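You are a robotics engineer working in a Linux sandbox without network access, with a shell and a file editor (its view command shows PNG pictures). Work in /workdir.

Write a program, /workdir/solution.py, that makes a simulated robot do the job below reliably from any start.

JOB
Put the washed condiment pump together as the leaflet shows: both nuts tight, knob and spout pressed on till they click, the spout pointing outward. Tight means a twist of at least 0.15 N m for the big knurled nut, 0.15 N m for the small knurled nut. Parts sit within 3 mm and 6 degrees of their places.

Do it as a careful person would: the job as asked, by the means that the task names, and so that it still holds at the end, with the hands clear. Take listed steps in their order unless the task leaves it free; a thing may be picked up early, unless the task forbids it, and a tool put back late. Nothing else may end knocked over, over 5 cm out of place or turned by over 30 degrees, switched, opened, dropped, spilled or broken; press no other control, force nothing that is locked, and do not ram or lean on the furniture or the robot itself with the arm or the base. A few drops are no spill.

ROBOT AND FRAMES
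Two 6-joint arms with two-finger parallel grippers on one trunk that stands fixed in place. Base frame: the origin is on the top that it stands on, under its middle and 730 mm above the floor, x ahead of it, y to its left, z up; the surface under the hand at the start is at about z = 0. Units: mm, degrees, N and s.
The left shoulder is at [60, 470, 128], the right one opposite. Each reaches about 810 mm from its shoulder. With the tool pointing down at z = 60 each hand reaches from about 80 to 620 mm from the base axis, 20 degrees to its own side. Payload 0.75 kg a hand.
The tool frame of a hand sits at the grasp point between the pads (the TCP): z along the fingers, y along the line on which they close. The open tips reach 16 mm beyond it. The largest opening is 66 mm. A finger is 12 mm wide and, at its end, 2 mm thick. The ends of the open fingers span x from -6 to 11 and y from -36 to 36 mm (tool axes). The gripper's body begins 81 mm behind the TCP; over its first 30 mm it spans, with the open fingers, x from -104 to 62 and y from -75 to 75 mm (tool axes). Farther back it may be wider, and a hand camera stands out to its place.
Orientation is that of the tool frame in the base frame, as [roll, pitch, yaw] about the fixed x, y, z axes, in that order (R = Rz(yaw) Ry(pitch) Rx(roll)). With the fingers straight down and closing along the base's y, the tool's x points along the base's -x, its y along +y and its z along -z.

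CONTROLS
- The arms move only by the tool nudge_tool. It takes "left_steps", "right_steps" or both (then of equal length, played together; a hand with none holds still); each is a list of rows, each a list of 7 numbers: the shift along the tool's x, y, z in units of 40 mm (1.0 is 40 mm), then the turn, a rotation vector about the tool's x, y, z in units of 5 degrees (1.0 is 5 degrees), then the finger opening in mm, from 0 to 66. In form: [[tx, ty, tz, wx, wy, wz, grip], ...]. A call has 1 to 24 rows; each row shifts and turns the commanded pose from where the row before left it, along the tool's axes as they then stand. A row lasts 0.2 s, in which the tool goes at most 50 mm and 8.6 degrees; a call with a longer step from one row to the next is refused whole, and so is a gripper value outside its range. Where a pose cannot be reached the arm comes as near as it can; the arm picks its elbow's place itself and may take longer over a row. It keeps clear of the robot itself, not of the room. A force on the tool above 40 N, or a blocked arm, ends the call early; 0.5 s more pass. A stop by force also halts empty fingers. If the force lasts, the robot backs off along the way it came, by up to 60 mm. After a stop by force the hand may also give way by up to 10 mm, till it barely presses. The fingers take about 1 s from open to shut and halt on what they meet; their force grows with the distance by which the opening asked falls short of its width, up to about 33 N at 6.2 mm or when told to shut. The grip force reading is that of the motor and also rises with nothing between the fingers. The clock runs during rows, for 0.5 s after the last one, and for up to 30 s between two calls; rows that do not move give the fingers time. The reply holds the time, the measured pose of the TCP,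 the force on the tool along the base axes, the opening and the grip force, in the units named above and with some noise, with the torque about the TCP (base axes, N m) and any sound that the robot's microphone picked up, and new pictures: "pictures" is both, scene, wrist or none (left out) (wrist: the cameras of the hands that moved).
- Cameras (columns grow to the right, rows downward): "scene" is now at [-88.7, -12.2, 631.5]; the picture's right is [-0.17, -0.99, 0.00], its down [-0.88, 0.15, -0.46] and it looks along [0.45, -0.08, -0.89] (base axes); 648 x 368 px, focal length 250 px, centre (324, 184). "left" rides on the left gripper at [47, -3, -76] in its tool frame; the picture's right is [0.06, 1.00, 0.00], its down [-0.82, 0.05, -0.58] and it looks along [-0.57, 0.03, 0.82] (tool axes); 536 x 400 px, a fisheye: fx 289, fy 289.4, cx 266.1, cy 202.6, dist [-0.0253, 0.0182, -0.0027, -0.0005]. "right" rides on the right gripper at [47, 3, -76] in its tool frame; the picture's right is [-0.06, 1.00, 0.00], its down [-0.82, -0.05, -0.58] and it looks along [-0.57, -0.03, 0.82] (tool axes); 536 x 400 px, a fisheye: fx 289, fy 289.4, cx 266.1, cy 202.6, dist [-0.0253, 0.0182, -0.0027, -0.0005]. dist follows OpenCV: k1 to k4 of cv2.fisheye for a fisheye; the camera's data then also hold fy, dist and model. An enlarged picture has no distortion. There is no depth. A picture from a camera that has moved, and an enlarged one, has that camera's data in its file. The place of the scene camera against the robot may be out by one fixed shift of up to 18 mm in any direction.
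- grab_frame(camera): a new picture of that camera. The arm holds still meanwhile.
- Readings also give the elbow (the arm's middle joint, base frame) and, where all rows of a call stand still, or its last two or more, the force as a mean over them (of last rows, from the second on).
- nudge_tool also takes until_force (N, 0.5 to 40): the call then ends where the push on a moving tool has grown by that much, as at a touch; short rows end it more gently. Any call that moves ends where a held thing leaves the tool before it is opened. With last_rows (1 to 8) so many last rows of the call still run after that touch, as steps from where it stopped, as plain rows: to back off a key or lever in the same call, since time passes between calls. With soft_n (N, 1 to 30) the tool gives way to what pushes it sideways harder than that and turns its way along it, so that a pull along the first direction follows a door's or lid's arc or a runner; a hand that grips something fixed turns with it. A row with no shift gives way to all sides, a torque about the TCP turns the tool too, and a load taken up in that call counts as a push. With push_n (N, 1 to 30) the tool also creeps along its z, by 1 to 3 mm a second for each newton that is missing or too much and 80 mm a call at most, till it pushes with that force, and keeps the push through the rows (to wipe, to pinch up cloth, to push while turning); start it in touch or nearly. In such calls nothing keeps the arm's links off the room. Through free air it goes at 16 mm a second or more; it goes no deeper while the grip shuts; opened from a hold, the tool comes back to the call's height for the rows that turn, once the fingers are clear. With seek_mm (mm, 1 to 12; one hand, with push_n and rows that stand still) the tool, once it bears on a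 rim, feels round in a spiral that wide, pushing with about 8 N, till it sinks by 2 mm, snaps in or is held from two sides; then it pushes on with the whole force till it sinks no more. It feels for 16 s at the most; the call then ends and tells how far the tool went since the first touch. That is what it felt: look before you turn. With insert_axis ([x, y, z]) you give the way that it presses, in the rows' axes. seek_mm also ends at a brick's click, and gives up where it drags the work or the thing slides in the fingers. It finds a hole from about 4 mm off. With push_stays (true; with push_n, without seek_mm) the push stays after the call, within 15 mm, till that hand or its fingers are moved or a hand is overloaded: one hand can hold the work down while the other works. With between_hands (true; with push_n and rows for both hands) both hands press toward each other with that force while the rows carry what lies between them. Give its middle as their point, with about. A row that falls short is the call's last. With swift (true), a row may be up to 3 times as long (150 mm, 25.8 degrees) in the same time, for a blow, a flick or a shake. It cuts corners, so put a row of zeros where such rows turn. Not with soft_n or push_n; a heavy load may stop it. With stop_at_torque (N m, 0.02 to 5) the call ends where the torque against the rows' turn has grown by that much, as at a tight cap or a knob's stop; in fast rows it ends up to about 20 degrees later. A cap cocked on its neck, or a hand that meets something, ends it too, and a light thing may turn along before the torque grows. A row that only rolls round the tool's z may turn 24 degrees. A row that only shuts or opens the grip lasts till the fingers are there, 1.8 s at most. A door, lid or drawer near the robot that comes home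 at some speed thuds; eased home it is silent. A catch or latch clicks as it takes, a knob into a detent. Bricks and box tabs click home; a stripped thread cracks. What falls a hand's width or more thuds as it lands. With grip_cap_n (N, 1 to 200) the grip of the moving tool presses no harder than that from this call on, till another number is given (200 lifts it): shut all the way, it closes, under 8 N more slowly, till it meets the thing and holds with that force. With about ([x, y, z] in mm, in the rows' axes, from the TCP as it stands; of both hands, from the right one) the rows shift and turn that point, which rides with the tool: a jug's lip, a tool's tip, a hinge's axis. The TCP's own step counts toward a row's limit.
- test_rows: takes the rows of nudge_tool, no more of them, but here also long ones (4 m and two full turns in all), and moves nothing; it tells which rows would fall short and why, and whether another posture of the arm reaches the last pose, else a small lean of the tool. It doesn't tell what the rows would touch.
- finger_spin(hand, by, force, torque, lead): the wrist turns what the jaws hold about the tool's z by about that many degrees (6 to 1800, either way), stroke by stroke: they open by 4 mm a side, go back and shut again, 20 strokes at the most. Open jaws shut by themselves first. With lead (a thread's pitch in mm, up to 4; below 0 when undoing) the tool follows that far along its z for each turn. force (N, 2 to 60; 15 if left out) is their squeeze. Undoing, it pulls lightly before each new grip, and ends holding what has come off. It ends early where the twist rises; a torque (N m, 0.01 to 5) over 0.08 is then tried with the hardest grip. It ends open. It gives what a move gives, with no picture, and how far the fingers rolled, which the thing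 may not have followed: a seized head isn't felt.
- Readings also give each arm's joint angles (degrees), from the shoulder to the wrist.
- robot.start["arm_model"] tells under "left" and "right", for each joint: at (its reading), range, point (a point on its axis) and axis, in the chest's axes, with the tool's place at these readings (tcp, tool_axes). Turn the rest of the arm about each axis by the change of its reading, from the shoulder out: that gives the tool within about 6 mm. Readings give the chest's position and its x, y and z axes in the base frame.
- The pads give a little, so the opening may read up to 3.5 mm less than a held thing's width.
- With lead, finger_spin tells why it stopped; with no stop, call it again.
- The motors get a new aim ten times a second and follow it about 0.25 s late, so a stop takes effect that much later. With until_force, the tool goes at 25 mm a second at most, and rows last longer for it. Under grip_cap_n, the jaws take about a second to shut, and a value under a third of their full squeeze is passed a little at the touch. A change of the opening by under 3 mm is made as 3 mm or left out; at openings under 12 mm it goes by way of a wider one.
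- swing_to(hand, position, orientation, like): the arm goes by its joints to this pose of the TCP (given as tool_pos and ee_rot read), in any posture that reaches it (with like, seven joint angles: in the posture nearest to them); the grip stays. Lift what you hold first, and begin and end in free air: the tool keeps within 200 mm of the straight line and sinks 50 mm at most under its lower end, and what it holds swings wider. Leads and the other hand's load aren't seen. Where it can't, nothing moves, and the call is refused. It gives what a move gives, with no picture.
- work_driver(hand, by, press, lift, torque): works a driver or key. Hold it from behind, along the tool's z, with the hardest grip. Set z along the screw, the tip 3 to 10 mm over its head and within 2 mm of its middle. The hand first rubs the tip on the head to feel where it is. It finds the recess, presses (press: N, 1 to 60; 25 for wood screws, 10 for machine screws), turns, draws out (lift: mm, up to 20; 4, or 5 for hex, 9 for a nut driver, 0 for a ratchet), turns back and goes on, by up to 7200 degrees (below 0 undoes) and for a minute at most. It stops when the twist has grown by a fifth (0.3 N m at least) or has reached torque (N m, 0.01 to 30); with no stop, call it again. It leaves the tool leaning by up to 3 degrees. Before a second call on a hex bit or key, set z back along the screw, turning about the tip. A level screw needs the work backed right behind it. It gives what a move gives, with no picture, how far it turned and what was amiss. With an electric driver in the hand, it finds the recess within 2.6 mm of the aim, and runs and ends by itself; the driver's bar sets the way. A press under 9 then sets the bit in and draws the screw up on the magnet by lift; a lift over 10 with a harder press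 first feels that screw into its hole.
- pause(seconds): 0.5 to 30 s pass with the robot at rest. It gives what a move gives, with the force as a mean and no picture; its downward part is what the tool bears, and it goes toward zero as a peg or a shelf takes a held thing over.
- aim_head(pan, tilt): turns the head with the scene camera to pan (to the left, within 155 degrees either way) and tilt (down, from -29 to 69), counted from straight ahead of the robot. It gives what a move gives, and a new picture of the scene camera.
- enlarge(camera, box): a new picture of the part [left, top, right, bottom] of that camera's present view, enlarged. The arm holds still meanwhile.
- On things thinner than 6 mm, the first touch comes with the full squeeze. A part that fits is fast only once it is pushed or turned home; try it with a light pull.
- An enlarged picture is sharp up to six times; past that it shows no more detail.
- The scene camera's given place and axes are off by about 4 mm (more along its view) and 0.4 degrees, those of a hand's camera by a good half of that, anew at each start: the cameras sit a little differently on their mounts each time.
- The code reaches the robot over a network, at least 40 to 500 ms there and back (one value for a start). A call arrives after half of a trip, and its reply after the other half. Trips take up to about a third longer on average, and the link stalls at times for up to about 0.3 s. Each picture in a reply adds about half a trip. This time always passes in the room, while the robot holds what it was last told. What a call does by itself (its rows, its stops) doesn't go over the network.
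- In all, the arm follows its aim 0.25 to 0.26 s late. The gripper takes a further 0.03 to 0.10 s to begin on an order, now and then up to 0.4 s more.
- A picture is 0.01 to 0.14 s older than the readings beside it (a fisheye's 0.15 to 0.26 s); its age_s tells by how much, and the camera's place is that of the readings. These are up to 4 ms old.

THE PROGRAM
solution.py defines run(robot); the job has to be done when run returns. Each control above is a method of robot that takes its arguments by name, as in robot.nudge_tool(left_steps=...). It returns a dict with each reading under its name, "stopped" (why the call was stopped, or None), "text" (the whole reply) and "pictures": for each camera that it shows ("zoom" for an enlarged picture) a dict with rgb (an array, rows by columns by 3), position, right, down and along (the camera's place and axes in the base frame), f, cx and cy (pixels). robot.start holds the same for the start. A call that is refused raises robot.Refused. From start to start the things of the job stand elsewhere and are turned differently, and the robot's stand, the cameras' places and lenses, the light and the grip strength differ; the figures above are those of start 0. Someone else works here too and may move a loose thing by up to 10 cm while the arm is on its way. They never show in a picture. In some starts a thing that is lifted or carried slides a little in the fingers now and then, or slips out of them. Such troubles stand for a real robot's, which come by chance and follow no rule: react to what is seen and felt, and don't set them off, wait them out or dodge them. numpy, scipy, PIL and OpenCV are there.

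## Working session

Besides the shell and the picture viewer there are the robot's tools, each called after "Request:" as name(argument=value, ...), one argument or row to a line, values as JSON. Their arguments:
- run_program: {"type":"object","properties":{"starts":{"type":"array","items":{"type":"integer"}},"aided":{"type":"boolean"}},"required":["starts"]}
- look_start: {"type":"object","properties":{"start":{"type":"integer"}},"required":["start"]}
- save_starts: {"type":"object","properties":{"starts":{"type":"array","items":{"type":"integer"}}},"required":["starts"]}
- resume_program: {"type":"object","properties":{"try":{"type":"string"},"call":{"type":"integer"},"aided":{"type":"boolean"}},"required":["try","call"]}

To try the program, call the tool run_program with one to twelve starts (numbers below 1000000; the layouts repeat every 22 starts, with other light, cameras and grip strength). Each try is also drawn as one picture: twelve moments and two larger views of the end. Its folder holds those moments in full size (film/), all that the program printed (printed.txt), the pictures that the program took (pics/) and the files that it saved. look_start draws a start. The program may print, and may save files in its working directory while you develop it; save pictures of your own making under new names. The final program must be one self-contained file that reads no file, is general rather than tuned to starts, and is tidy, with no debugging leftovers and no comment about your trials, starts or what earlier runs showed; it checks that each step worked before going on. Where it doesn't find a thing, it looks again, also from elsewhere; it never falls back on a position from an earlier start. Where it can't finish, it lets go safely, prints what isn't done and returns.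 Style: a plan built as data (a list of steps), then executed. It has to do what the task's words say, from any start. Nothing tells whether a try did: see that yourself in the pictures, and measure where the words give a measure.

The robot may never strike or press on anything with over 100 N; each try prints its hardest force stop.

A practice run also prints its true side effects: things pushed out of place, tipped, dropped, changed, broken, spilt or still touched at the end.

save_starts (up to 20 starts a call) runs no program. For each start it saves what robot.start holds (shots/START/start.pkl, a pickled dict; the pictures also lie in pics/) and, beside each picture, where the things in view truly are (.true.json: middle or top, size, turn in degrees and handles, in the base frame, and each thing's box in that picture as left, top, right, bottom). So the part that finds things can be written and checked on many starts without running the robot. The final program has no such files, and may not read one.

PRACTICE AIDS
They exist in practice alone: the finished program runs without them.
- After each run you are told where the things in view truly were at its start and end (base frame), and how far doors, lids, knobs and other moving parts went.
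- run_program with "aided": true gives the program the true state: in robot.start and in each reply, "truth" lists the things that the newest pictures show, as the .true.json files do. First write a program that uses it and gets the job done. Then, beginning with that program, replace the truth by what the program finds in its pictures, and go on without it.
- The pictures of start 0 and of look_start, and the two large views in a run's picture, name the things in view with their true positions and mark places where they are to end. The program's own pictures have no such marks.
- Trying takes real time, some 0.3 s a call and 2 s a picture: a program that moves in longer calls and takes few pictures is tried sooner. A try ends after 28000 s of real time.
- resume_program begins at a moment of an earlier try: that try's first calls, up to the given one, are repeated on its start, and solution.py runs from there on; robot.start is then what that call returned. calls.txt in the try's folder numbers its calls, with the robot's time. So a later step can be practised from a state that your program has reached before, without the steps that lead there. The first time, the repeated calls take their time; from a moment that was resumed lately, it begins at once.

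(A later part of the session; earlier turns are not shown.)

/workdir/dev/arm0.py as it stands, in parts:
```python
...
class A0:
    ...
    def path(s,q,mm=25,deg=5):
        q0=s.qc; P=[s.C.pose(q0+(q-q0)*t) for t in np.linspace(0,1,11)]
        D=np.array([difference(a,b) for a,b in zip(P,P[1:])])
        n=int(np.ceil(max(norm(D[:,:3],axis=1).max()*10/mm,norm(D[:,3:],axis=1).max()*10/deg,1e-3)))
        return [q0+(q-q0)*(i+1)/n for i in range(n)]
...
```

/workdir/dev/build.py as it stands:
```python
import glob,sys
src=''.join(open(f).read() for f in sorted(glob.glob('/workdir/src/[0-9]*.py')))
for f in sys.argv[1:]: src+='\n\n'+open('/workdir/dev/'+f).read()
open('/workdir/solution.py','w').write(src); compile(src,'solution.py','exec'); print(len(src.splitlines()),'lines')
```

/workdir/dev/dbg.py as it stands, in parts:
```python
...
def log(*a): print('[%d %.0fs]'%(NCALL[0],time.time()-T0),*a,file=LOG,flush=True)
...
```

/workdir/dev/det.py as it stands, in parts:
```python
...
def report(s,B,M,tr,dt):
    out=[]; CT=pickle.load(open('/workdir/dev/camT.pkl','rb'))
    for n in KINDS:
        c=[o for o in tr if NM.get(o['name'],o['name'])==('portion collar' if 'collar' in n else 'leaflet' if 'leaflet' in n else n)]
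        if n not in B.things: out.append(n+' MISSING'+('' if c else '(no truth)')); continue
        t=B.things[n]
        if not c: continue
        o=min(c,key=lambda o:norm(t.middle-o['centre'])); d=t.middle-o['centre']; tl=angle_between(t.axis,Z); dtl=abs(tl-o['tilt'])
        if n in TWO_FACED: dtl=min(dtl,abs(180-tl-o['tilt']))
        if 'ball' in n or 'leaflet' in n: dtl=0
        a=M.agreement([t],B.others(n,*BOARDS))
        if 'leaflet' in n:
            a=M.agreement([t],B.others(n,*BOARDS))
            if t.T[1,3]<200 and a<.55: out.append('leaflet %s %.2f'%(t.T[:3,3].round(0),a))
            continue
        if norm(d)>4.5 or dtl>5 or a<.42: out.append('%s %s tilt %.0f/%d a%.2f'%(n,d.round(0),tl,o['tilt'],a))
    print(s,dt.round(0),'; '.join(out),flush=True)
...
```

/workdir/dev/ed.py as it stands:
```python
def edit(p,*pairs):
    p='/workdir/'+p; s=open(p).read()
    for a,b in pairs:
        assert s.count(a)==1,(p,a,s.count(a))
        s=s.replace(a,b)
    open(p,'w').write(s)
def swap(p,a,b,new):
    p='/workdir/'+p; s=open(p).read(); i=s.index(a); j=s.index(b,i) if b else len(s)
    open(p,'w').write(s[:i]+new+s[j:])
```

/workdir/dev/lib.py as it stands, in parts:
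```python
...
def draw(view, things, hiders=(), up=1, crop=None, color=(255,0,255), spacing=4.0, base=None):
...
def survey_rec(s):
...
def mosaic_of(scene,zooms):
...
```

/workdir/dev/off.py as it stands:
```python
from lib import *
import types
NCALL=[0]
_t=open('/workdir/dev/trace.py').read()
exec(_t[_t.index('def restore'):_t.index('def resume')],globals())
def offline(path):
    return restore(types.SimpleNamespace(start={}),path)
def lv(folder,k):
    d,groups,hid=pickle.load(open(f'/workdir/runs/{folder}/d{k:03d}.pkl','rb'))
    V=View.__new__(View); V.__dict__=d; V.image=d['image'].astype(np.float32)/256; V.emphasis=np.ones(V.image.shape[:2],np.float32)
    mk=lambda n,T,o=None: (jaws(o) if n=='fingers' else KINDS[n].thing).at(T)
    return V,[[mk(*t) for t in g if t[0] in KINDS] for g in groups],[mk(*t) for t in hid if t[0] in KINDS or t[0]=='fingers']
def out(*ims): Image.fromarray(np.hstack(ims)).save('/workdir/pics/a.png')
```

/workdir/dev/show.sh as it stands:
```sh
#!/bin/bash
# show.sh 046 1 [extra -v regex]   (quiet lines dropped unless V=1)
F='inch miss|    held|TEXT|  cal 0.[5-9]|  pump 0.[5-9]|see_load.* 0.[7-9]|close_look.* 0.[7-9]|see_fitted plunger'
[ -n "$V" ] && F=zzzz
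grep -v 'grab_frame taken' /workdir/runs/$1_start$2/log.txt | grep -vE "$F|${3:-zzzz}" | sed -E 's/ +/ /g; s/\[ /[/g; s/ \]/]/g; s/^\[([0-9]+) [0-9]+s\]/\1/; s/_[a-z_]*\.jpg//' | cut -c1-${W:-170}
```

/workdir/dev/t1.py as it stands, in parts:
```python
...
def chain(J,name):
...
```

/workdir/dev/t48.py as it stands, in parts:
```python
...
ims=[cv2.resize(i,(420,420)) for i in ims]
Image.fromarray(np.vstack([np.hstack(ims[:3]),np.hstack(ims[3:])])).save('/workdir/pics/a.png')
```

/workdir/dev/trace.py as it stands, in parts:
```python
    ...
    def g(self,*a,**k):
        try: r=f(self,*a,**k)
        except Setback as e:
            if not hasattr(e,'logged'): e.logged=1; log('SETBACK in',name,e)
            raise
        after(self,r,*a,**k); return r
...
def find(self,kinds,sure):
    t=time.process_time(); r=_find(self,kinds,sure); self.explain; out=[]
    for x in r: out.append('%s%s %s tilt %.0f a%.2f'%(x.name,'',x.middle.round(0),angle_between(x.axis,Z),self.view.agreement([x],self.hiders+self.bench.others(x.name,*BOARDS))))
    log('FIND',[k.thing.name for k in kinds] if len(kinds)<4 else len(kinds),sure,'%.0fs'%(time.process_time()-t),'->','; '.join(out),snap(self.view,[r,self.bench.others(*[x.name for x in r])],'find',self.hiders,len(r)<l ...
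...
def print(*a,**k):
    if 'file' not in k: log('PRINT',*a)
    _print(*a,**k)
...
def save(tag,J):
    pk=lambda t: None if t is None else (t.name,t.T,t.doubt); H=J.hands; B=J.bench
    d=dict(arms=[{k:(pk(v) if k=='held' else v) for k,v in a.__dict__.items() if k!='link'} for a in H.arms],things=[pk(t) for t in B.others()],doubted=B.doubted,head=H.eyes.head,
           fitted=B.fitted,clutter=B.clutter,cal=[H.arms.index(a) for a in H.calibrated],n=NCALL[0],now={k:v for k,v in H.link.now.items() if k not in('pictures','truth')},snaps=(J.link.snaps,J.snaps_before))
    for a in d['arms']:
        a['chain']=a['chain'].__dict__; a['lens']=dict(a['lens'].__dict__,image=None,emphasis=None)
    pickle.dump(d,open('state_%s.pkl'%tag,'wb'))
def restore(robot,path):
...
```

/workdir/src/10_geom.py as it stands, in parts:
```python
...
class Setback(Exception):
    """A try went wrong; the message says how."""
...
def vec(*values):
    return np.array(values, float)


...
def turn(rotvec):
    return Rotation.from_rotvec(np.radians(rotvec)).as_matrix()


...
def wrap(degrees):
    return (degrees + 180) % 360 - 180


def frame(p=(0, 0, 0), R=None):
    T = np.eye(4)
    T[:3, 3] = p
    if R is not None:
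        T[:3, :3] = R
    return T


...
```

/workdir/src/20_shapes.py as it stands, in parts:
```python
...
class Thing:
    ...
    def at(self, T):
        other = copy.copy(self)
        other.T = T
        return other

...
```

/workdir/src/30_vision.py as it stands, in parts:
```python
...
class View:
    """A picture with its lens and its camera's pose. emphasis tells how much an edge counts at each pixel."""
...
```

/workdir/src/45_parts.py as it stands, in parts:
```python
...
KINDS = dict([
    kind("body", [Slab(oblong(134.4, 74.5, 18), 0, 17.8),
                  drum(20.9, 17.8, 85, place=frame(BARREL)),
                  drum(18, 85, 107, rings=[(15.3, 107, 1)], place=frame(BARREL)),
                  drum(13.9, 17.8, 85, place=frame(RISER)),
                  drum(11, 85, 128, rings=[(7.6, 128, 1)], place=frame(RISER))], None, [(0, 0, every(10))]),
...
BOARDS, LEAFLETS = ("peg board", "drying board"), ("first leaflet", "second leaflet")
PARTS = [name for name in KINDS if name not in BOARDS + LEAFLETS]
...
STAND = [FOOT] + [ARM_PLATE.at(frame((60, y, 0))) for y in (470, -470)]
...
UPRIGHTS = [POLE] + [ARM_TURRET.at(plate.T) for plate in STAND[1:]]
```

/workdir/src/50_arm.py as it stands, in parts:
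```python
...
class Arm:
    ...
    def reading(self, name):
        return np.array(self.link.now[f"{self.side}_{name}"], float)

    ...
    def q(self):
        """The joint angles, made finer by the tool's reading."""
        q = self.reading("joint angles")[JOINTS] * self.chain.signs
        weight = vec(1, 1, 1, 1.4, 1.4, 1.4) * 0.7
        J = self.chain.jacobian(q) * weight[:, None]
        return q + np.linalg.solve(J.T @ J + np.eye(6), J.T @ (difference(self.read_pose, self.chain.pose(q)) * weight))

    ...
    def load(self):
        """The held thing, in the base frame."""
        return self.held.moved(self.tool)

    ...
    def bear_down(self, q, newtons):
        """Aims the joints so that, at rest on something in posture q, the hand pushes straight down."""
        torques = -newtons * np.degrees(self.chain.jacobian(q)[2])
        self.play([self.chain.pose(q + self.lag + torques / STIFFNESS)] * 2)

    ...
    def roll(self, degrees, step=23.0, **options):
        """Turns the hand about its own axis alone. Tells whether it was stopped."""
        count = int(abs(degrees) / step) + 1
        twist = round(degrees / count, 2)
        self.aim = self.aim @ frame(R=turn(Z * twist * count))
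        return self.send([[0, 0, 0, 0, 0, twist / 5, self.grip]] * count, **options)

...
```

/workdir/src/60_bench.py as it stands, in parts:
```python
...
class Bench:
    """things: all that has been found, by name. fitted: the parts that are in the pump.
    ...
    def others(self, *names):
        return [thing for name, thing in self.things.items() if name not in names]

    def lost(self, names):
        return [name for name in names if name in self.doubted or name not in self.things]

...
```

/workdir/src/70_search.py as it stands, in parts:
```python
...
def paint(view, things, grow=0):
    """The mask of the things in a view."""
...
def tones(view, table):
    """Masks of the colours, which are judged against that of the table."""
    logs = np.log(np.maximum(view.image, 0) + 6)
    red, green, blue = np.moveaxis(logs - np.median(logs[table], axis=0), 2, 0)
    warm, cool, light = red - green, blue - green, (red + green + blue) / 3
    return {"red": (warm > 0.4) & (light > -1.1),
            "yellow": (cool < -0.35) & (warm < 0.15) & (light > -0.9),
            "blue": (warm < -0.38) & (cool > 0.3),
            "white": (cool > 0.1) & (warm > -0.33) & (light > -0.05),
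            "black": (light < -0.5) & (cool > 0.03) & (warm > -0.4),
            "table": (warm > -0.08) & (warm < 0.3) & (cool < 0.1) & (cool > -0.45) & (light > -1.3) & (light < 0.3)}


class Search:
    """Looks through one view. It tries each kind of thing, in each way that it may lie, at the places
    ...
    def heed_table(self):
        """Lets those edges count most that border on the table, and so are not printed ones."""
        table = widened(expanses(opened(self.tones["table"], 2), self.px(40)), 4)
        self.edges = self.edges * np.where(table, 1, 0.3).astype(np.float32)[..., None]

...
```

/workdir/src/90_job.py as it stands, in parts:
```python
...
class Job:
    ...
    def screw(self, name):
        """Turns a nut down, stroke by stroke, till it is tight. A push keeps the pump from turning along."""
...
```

```bash
cd /workdir; export OMP_NUM_THREADS=1 OPENBLAS_NUM_THREADS=1; cat > dev/t52.py <<'E'
from off import *
import glob
def pic(f):
    d=json.load(open(f[:-4]+'.json')); return dict(d,rgb=np.array(Image.open(f).convert('RGB')))
def views(run):
    f=sorted(glob.glob(f'/workdir/runs/{run}/pics/*_scene.png'))[1]; sc=pic(f); zs=[pic(z) for z in sorted(glob.glob(f'/workdir/runs/{run}/pics/*_zoom.png'))[:9]]
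    T=pickle.load(open(f'/workdir/runs/{run}/state_1.pkl','rb'))['head']; return View(sc,T),View(mosaic_of(sc,zs),T)
if __name__=='__main__':
  for run in sys.argv[1:]:
    V,M=views(run); J=offline(run+'/state_1.pkl'); B=Bench(); B.things={n:t for n,t in J.bench.things.items() if 'leaf' in n}
    S=Search(M,B,UPRIGHTS+STAND)
    logs=np.log(np.maximum(M.image,0)+6); bare=S.area&~paint(M,B.others()); med=np.median(logs[bare],axis=0); L=logs-med
    o=[]
    for n in BOARDS:
        t=J.bench.things.get(n) or KINDS[n].thing.at(frame(vec(293,35,0),turn(Z*-90)))
        m=paint(M,[t]); v=np.median(L[m],axis=0); o.append('%s warm %.2f cool %.2f light %.2f share %.2f'%(n[:3],v[0]-v[1],v[2]-v[1],v.mean(),S.tones['blue'][m].mean()))
    leaf=paint(M,[J.bench.things['first leaflet']]); v=np.median(L[leaf],axis=0)
    print(run,np.exp(med).round(0),*o,'| leaf %.2f %.2f %.2f'%(v[0]-v[1],v[2]-v[1],v.mean()),flush=True)
E
python dev/t52.py $(cd runs; ls -d 057* 053* 051*)
```

```text
051_start10 [220. 191. 149.] peg warm -0.63 cool 0.54 light -0.01 share 0.97 dry warm -0.65 cool 0.61 light -0.07 share 0.80 | leaf -0.11 0.19 0.30
051_start14 [204. 186. 151.] peg warm -0.63 cool 0.53 light -0.02 share 0.95 dry warm -0.69 cool 0.57 light -0.11 share 0.81 | leaf -0.07 0.14 0.20
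051_start15 [210. 182. 136.] peg warm -0.61 cool 0.64 light 0.02 share 0.93 dry warm -0.66 cool 0.67 light -0.04 share 0.79 | leaf -0.09 0.18 0.16
051_start16 [218. 194. 152.] peg warm -0.52 cool 0.50 light 0.03 share 0.95 dry warm -0.64 cool 0.60 light -0.17 share 0.76 | leaf -0.08 0.17 0.20
051_start28 [195. 181. 137.] peg warm -0.69 cool 0.63 light -0.00 share 0.97 dry warm -0.72 cool 0.70 light -0.08 share 0.81 | leaf -0.09 0.20 0.20
051_start29 [199. 171. 127.] peg warm -0.60 cool 0.56 light 0.02 share 0.93 dry warm -0.67 cool 0.60 light -0.03 share 0.81 | leaf -0.07 0.16 0.15
051_start31 [210. 192. 156.] peg warm -0.62 cool 0.49 light -0.02 share 0.96 dry warm -0.70 cool 0.60 light -0.12 share 0.79 | leaf -0.10 0.19 0.27
051_start41 [220. 184. 139.] peg warm -0.46 cool 0.45 light 0.01 share 0.90 dry warm -0.63 cool 0.49 light -0.06 share 0.82 | leaf -0.06 0.17 0.13
053_start10 [220. 191. 150.] peg warm -0.63 cool 0.54 light -0.01 share 0.97 dry warm -0.65 cool 0.61 light -0.07 share 0.80 | leaf -0.11 0.19 0.30
053_start14 [205. 187. 152.] peg warm -0.63 cool 0.52 light -0.02 share 0.95 dry warm -0.70 cool 0.57 light -0.11 share 0.82 | leaf -0.08 0.15 0.20
053_start17 [201. 175. 137.] peg warm -0.61 cool 0.62 light 0.02 share 0.91 dry warm -0.70 cool 0.66 light -0.09 share 0.76 | leaf -0.10 0.19 0.22
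053_start18 [195. 170. 120.] peg warm -0.60 cool 0.67 light 0.07 share 0.97 dry warm -0.64 cool 0.72 light -0.13 share 0.76 | leaf -0.09 0.22 0.23
053_start24 [261. 244. 180.] peg warm -0.53 cool 0.35 light -0.04 share 0.94 dry warm -0.62 cool 0.38 light -0.09 share 0.81 | leaf -0.07 0.29 0.09
053_start29 [199. 171. 127.] peg warm -0.60 cool 0.56 light 0.02 share 0.93 dry warm -0.67 cool 0.59 light -0.03 share 0.81 | leaf -0.07 0.16 0.15
053_start47 [167. 145. 111.] peg warm -0.64 cool 0.62 light 0.05 share 0.97 dry warm -0.69 cool 0.68 light -0.10 share 0.75 | leaf -0.09 0.18 0.20
053_start53 [168. 172. 146.] peg warm -0.53 cool 0.46 light -0.02 share 0.96 dry warm -0.62 cool 0.52 light -0.12 share 0.79 | leaf -0.09 0.18 0.25
057_start22 [228. 203. 158.] peg warm -0.62 cool 0.47 light -0.02 share 0.94 dry warm -0.68 cool 0.57 light -0.10 share 0.78 | leaf -0.08 0.18 0.17
057_start23 [221. 202. 156.] peg warm -0.32 cool 0.39 light 0.07 share 0.10 dry warm -0.55 cool 0.44 light -0.05 share 0.80 | leaf -0.06 0.17 0.13
057_start26 [215. 205. 171.] peg warm -0.64 cool 0.40 light -0.06 share 0.93 dry warm -0.65 cool 0.39 light -0.05 share 0.79 | leaf -0.07 0.16 0.19
057_start27 [177. 164. 134.] peg warm -0.57 cool 0.46 light -0.03 share 0.91 dry warm -0.65 cool 0.52 light -0.12 share 0.81 | leaf -0.09 0.17 0.25
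057_start30 [208. 182. 142.] peg warm -0.56 cool 0.49 light 0.00 share 0.96 dry warm -0.64 cool 0.53 light -0.10 share 0.80 | leaf -0.05 0.14 0.15
057_start33 [223. 200. 155.] peg warm -0.39 cool 0.42 light 0.04 share 0.62 dry warm -0.51 cool 0.43 light -0.03 share 0.76 | leaf -0.06 0.18 0.11
057_start34 [210. 192. 156.] peg warm -0.63 cool 0.49 light -0.03 share 0.93 dry warm -0.64 cool 0.53 light -0.06 share 0.80 | leaf -0.08 0.15 0.20
057_start35 [228. 207. 170.] peg warm -0.52 cool 0.40 light -0.01 share 0.97 dry warm -0.61 cool 0.51 light -0.11 share 0.78 | leaf -0.06 0.14 0.12
057_start36 [243. 221. 181.] peg warm -0.53 cool 0.34 light -0.03 share 0.84 dry warm -0.62 cool 0.39 light -0.10 share 0.82 | leaf -0.06 0.16 0.07
057_start37 [186. 169. 131.] peg warm -0.64 cool 0.65 light 0.02 share 0.93 dry warm -0.69 cool 0.64 light -0.06 share 0.79 | leaf -0.10 0.18 0.19
057_start38 [228. 209. 169.] peg warm -0.61 cool 0.39 light -0.03 share 0.96 dry warm -0.65 cool 0.50 light -0.12 share 0.76 | leaf -0.07 0.16 0.10
057_start40 [194. 179. 146.] peg warm -0.57 cool 0.53 light 0.03 share 0.96 dry warm -0.65 cool 0.59 light -0.12 share 0.76 | leaf -0.07 0.16 0.15
```

```bash
cd /workdir; export OMP_NUM_THREADS=1 OPENBLAS_NUM_THREADS=1; python - <<'E'
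import sys,re; sys.path.insert(0,'/workdir/dev')
from ed import *
edit('src/70_search.py',
 ('''    return {"red":''','''    glaring = (light > -0.05) & (warm < -0.2) & (cool - warm > 0.56)
    return {"red":'''),
 ('''"blue": (warm < -0.38) & (cool > 0.3),''','''"blue": ((warm < -0.38) & (cool > 0.25)) | glaring,'''),
 ('''"white": (cool > 0.1) & (warm > -0.33) & (light > -0.05),''','''"white": (cool > 0.1) & (warm > -0.33) & (light > -0.05) & ~glaring,'''))
E
cat > dev/det2.py <<'E'
from t52 import *
import det
def one(run):
    s=int(run.split('start')[1]); V,M=views(run); B=Bench(); ts=[time.time()]
    S=Search(V,B,UPRIGHTS+STAND); S.heed_table(); S.find([KINDS[n] for n in LEAFLETS],.22); S=Search(M,B,UPRIGHTS+STAND)
    for names,sure in ((BOARDS,.35),(['body'],.35),(PARTS[1:9],.6),(PARTS[1:],.35)): S.find([KINDS[n] for n in B.lost(names)],sure); ts.append(time.time())
    det.report(run,B,M,survey_rec(s%22)[2] if s%22<20 else [],np.diff(ts))
for r in sys.argv[1:]: one(r)
E
(python dev/det2.py 057_start23 057_start33 057_start36 053_start24 051_start41 $(cd runs; ls -d 057_start{22,26,27,30,34,35,37,38,40} 053_start{10,14,17,18,29,47,53} 051_start{15,16,28,31} 049_start{1,2,3,19}) > /tmp/det2.txt 2>&1 &)
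cat > dev/p12.py <<'E'
def run(robot):
    J=restore(robot,'057_start40/state_8.pkl'); arm=J.arm
    def truth():
        t=robot.grab_frame(camera='right')['truth']; t=t if isinstance(t,list) else t['things']
        t2=robot.grab_frame(camera='scene')['truth']; t2=t2 if isinstance(t2,list) else t2['things']
        d={o['name']:o for o in t+t2}; g=lambda n: d.get(n,{}).get('yaw',np.nan)
        return 'nut %s body %s rel %s'%(g('big knurled nut'),g('pump body'),wrap(g('big knurled nut')-g('pump body')))
    def mz(): return robot.pause(seconds=0.5)['right_moment'][2]
    def tighten():
        log('T0',truth()); arm.bear_down(arm.q,20)
        for k in range(26):
            arm.roll(1.5); m=arm.reading('moment')[2]; log('T',k,m,mz(),mz(),'j6 %.1f'%arm.q[5],truth())
            if m>0.75: break
        for k in range(22):
            arm.roll(-1.5); m=arm.reading('moment')[2]; log('U',k,m,mz(),mz(),'j6 %.1f'%arm.q[5],truth())
        raise Setback('end')
    J.tighten=tighten
    try: J.screw('big nut')
    except Setback: pass
E
python dev/build.py dbg.py trace.py p12.py; grep "STEP 8" runs/057_start40/log.txt
```

```text
2654 lines
[303 1093s] STEP 8 tighten the big nut robot 667 s cpu 129 MB 440
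```

Request:
resume_program(
  try="057_start40",
  call=303,
  aided=true,
)

```text
start 40: the program ran to its end; ended at 965 s after 261 calls; force stops 0; side effects: sp cover is still touched; sp gland is still touched; picture: runs/058_start40/film.png
truly, at the start (base frame, mm): pump body middle [344.0, -170.0, 64.0], turned -90.0 degrees; inlet ball middle [242.0, -163.0, 10.0], turned 170.0 degrees; outlet ball middle [373.0, -58.0, 7.0], turned -153.0 degrees; spring middle [428.0, 194.0, 14.0], turned 2.0 degrees; plunger middle [584.0, 150.0, 11.0], turned -88.0 degrees; cover plate middle [448.0, -390.0, 24.0], turned -89.0 degrees; portion collar middle [253.0, -294.0, 12.0], turned -32.0 degrees; portion collar middle [199.0, -143.0, 8.0], turned -179.0 degrees; big knurled nut middle [152.0, -321.0, 11.0], turned -18.0 degrees; small knurled nut middle [308.0, -334.0, 15.0], turned 31.0 degrees; plunger knob middle [313.0, -414.0, 21.0], turned 53.0 degrees; pump spout middle [458.0, -108.0, 17.0], turned 146.0 degrees; divider middle [334.0, 380.0, 36.0], turned -90.0 degrees; dispenser lid middle [439.0, 540.0, 18.0], turned -90.0 degrees; divider middle [334.0, 347.0, 36.0], turned -90.0 degrees; leaflet middle [607.0, 540.0, 133.0], turned -90.0 degrees
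truly, at the end (base frame, mm): pump body middle [348.0, -176.0, 64.0], turned -83.0 degrees; outlet ball middle [373.0, -58.0, 7.0], turned -153.0 degrees; spring middle [344.0, -143.0, 47.0], turned -156.0 degrees; plunger middle [344.0, -143.0, 125.0], turned 59.0 degrees; cover plate middle [348.0, -176.0, 89.0], turned -83.0 degrees; portion collar middle [253.0, -294.0, 12.0], turned -32.0 degrees; portion collar middle [199.0, -143.0, 8.0], turned -179.0 degrees; big knurled nut middle [344.0, -143.0, 103.0], turned 110.0 degrees; small knurled nut middle [353.0, -212.0, 100.0], turned 13.0 degrees; plunger knob middle [313.0, -414.0, 21.0], turned 53.0 degrees; pump spout middle [458.0, -108.0, 17.0], turned 146.0 degrees; peg board middle [380.0, 75.0, 16.0], turned -93.0 degrees; leaflet middle [608.0, -170.0, 133.0], turned -90.0 degrees; drying board middle [374.0, -391.0, 10.0], turned -89.0 degrees; divider middle [334.0, 380.0, 36.0], turned -90.0 degrees; label dispenser middle [304.0, 540.0, 35.0], turned -90.0 degrees
```

```bash
cd /workdir; grep -E '\] (T|U|T0) |roll 280' runs/058_start40/log.txt | sed -E 's/^\[[0-9]+ [0-9]+s\] //' | cut -c1-110; cat /tmp/det2.txt
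```

```text
    roll 280 False j6 139.2 [0.05 0.16 0.02] [1.6 2.4 4.6]
    roll 280 False j6 139.6 [-0.06  0.31  0.  ] [3.  3.3 3.3]
    roll 280 False j6 139.3 [-0.18  0.4   0.01] [4.  3.2 6.9]
    roll 280 True j6 130.2 [-0.12 -0.15 -0.15] [-0.3  1.8  0.1]
T0 nut 108.0 body -90.0 rel -162.0
T 0 -0.17 -0.07 -0.07 j6 131.3 nut 113.0 body -90.0 rel -157.0
T 1 0.07 0.05 0.04 j6 131.7 nut 112.0 body -90.0 rel -158.0
T 2 0.12 0.07 0.08 j6 133.2 nut 111.0 body -90.0 rel -159.0
T 3 0.11 0.15 0.08 j6 134.5 nut 110.0 body -90.0 rel -160.0
T 4 0.16 0.16 0.1 j6 135.5 nut 109.0 body -90.0 rel -161.0
T 5 0.17 0.18 0.14 j6 137.1 nut 107.0 body -90.0 rel -163.0
T 6 0.21 0.17 0.16 j6 138.5 nut 106.0 body -90.0 rel -164.0
T 7 0.24 0.21 0.16 j6 139.6 nut 105.0 body -90.0 rel -165.0
T 8 0.31 0.29 0.21 j6 141.0 nut 103.0 body -90.0 rel -167.0
T 9 0.27 0.21 0.2 j6 142.5 nut 102.0 body -90.0 rel -168.0
T 10 0.3 0.28 0.27 j6 143.4 nut 101.0 body -90.0 rel -169.0
T 11 0.43 0.39 0.36 j6 144.5 nut 100.0 body -90.0 rel -170.0
T 12 0.52 0.4 0.43 j6 145.6 nut 99.0 body -90.0 rel -171.0
T 13 0.54 0.49 0.48 j6 146.8 nut 98.0 body -90.0 rel -172.0
T 14 0.63 0.53 0.49 j6 147.9 nut 97.0 body -90.0 rel -173.0
T 15 0.59 0.58 0.54 j6 149.0 nut 96.0 body -90.0 rel -174.0
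T 16 0.62 0.59 0.57 j6 150.7 nut 95.0 body -90.0 rel -175.0
T 17 0.63 0.62 0.6 j6 152.0 nut 94.0 body -90.0 rel -176.0
T 18 0.64 0.64 0.57 j6 153.2 nut 93.0 body -91.0 rel -176.0
T 19 0.68 0.66 0.63 j6 154.8 nut 92.0 body -91.0 rel -177.0
T 20 0.72 0.69 0.64 j6 156.2 nut 91.0 body -91.0 rel -178.0
T 21 0.71 0.66 0.61 j6 157.9 nut 89.0 body -92.0 rel -179.0
T 22 0.77 0.71 0.69 j6 159.1 nut 88.0 body -92.0 rel -180.0
U 0 0.43 0.48 0.41 j6 160.0 nut 88.0 body -92.0 rel -180.0
U 1 0.13 0.09 0.16 j6 160.1 nut 88.0 body -92.0 rel -180.0
U 2 -0.09 -0.13 -0.11 j6 160.1 nut 88.0 body -92.0 rel -180.0
U 3 -0.32 -0.28 -0.32 j6 160.1 nut 88.0 body -92.0 rel -180.0
U 4 -0.53 -0.47 -0.44 j6 159.9 nut 88.0 body -92.0 rel -180.0
U 5 -0.63 -0.55 -0.5 j6 159.2 nut 89.0 body -92.0 rel -179.0
U 6 -0.67 -0.57 -0.55 j6 157.5 nut 89.0 body -92.0 rel -179.0
U 7 -0.68 -0.63 -0.58 j6 156.6 nut 90.0 body -92.0 rel -178.0
U 8 -0.8 -0.68 -0.65 j6 155.3 nut 91.0 body -92.0 rel -177.0
U 9 -0.77 -0.7 -0.7 j6 153.7 nut 92.0 body -91.0 rel -177.0
U 10 -0.78 -0.74 -0.67 j6 152.4 nut 93.0 body -91.0 rel -176.0
U 11 -0.83 -0.72 -0.67 j6 150.8 nut 95.0 body -90.0 rel -175.0
U 12 -0.8 -0.8 -0.73 j6 149.6 nut 96.0 body -89.0 rel -175.0
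U 13 -0.72 -0.62 -0.59 j6 147.3 nut 98.0 body -88.0 rel -174.0
U 14 -0.78 -0.6 -0.57 j6 145.9 nut 100.0 body -87.0 rel -173.0
U 15 -0.62 -0.62 -0.61 j6 144.3 nut 101.0 body -86.0 rel -173.0
U 16 -0.58 -0.55 -0.51 j6 141.8 nut 103.0 body -85.0 rel -172.0
U 17 -0.66 -0.57 -0.55 j6 141.2 nut 104.0 body -84.0 rel -172.0
U 18 -0.59 -0.52 -0.52 j6 139.4 nut 105.0 body -83.0 rel -172.0
U 19 -0.72 -0.62 -0.59 j6 138.2 nut 107.0 body -83.0 rel -170.0
U 20 -0.69 -0.61 -0.62 j6 136.7 nut 108.0 body -83.0 rel -169.0
U 21 -0.66 -0.57 -0.57 j6 135.1 nut 110.0 body -83.0 rel -167.0
057_start23 [ 7.  2.  7. 16.] second collar MISSING
057_start33 [ 6.  2.  8. 10.] 
057_start36 [ 6.  2.  9. 10.] spout [ 1. -1. -5.] tilt 78/79 a0.56
053_start24 [ 7.  3. 10. 16.] 
051_start41 [6. 2. 8. 9.] second collar MISSING
049_start1 [ 7.  3.  9. 11.] second collar MISSING
049_start19 [ 6.  3. 10. 11.] second collar MISSING; small nut [ 63. 572.   0.] tilt 0/0 a0.37
049_start2 [ 7.  3.  9. 15.] knob [-3.  1. -0.] tilt 91/98 a0.44; spout [-4.  0.  2.] tilt 79/106 a0.58
049_start3 [ 6.  3. 10. 13.] leaflet [ 471. -228.    0.] 0.50
051_start15 [ 7.  3. 10. 10.] 
051_start16 [ 6.  2.  8. 10.] 
051_start28 [ 6.  3.  8. 14.] 
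051_start31 [ 6.  3. 11. 11.] 
053_start10 [ 6.  3. 11. 13.] leaflet [ 495. -152.    0.] 0.42
053_start14 [ 7.  2.  9. 14.] spout [ 1. -1. -5.] tilt 78/79 a0.61
053_start17 [ 7.  3. 10. 13.] 
053_start18 [ 7.  3.  9. 11.] second collar [0. 1. 1.] tilt 35/28 a0.93
053_start29 [ 8.  3.  8. 12.] 
053_start47 [ 8.  3.  9. 13.] knob [-1.  2.  1.] tilt 7/0 a0.72
053_start53 [ 6.  3. 10. 10.] plunger [-4. -2.  2.] tilt 99/96 a0.64
057_start22 [ 7.  3. 10. 12.] 
057_start26 [ 7.  3. 10. 12.] 
057_start27 [ 6.  3.  9. 14.] knob [ 1. -1.  3.] tilt 57/0 a0.61; spout [-5. -1.  4.] tilt 81/92 a0.60
057_start30 [ 7.  3. 10.  9.] 
057_start34 [ 8.  3.  9. 13.] knob [-1.  4.  3.] tilt 56/0 a0.59
057_start35 [ 7.  2.  9. 11.] spout [-2.  4.  2.] tilt 179/178 a0.49
057_start37 [ 7.  3. 11. 11.] 
057_start38 [ 6.  2.  9. 10.] 
057_start40 [ 7.  2.  9. 12.] second collar [-0.  2.  1.] tilt 35/28 a0.90
```

```bash
cd /workdir; export OMP_NUM_THREADS=1 OPENBLAS_NUM_THREADS=1; W=330 dev/show.sh 049 19 | grep FIND | head -8;  W=330 dev/show.sh 051 41 | grep FIND | head -7; cat > dev/t53.py <<'E'
from t52 import *
run='049_start19'; V,M=views(run); J=offline(run+'/state_1.pkl'); print(J.arm.chain.__dict__.keys()); print(J.arm.chain.limits if hasattr(J.arm.chain,'limits') else '')
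B=Bench(); S=Search(V,B,UPRIGHTS+STAND); S.heed_table(); S.find([KINDS[n] for n in LEAFLETS],.22); S=Search(M,B,UPRIGHTS+STAND)
for names,sure in ((BOARDS,.35),(['body'],.35),(PARTS[1:9],.6),(PARTS[1:],.35)): S.find([KINDS[n] for n in B.lost(names)],sure)
Image.fromarray(draw(M,B.others(),UPRIGHTS,1,spacing=5)[150:900,200:1600]).save('/workdir/pics/a.png')
E
python dev/t53.py; sed -n 1,40p src/40_chain.py
```

```text
14 FIND ['first leaflet', 'second leaflet'] 0.35 1s -> first leaflet [591. 542. 131.] tilt 120 a0.72; second leaflet [582. -194. 131.] tilt 119 a0.69 d001
14 FIND ['peg board', 'drying board'] 0.35 6s -> peg board [335. 50. 16.] tilt 0 a0.60; drying board [343. -384. 10.] tilt 0 a0.52 d002
14 FIND ['body'] 0.35 3s -> body [337. -191. 64.] tilt 0 a0.67 d003
14 FIND 8 0.6 12s -> big nut [135. -198. 11.] tilt 0 a0.82; first collar [214. -151. 8.] tilt 0 a0.86; small nut [486. 72. 7.] tilt 0 a0.62; knob [250. -224. 13.] tilt 0 a0.78; inlet ball [364. -21. 18.] tilt 0 a0.64; outlet ball [409. -131. 7.] tilt 0 a0.82 
14 FIND 5 0.35 14s -> cover plate [417. -384. 24.] tilt 0 a0.66; plunger [213. -89. 49.] tilt 0 a0.68; spout [255. 85. 20.] tilt 91 a0.59; spring [442. 66. 37.] tilt 0 a0.65 d004
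24 FIND ['second collar'] 0.5 0s -> d005
35 FIND ['second collar'] 0.5 1s -> second collar [410. -198. 8.] tilt 0 a0.87 d006
60 FIND ['small nut'] 0.5 1s -> small nut [333. 163. 14.] tilt 28 a0.66 d017
14 FIND ['first leaflet', 'second leaflet'] 0.35 1s -> first leaflet [596. 546. 131.] tilt 120 a0.65; second leaflet [591. -202. 131.] tilt 120 a0.60 d001
14 FIND ['peg board', 'drying board'] 0.35 4s -> peg board [337. 51. 16.] tilt 0 a0.61; drying board [344. -385. 10.] tilt 0 a0.54 d002
14 FIND ['body'] 0.35 3s -> body [338. -191. 64.] tilt 0 a0.67 d003
14 FIND 8 0.6 9s -> big nut [136. -198. 11.] tilt 0 a0.74; small nut [425. -501. 7.] tilt 1 a0.75; knob [250. -225. 13.] tilt 0 a0.81; inlet ball [365. -21. 18.] tilt 0 a0.71; outlet ball [411. -132. 7.] tilt 0 a0.76 
14 FIND 6 0.35 16s -> cover plate [419. -385. 24.] tilt 0 a0.68; spring [444. 66. 37.] tilt 0 a0.66; plunger [213. -89. 49.] tilt 0 a0.67; spout [256. 85. 20.] tilt 91 a0.59; first collar [215. -151. 8.] tilt 0 a0.88 d004
24 FIND ['second collar'] 0.5 0s -> d005
35 FIND ['second collar'] 0.5 1s -> d006
dict_keys(['signs', 'shoulder', 'links', 'low', 'high'])

# ---------------------------------------------------------------------------
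# Kinematics of an arm: waist, shoulder, elbow, forearm roll, wrist, wrist roll.
# ---------------------------------------------------------------------------

JOINTS = [0, 1, 3, 4, 5, 6]
JOINT_AXES = np.array([Z, Y, Y, Z, Y, Z])
DOWN = np.diag([-1.0, 1.0, -1.0])


def pointing(yaw, tilt=0.0):
    """The rotation of a tool that points down, tilted by so much toward the heading yaw."""
    return turn(Z * yaw) @ turn(Y * -tilt) @ DOWN


def hinge(axis, degrees):
    c, s = np.cos(np.radians(degrees)), np.sin(np.radians(degrees))
    return np.array([[c, -s, 0], [s, c, 0], [0, 0, 1]] if axis[2] else [[c, 0, s], [0, 1, 0], [-s, 0, c]])


class Chain:
    def __init__(self, model, chest):
        at, axes, points = (np.array(model[key], float)[JOINTS] for key in ("at", "axis", "point"))
        shoulder, elbow, wrist = points[[1, 2, 4]]
        self.signs = np.ones(6)
        R = np.eye(3)
        for j, axis in enumerate(JOINT_AXES):
            self.signs[j] = np.sign(axes[j] @ R @ axis)
            R = R @ hinge(axis, self.signs[j] * at[j])
            if j == 1:
                upper = R.T @ (elbow - shoulder) * (1, 0, 1)
        self.shoulder = shoulder + chest[2] * Z
        self.links = np.array([0 * Z, upper, 0 * Z, norm(wrist - elbow) * Z, 0 * Z, norm(model["tcp"] - wrist) * Z])
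        self.low, self.high = np.sort(np.array(model["range"])[JOINTS] * self.signs[:, None]).T

    def skeleton(self, q):
        """The joints' places and axes, and the tool's pose."""
        p, R, places, axes = self.shoulder, np.eye(3), [], []
        for axis, angle, link in zip(JOINT_AXES, q, self.links):
            R = R @ hinge(axis, angle)
            places.append(p)
```

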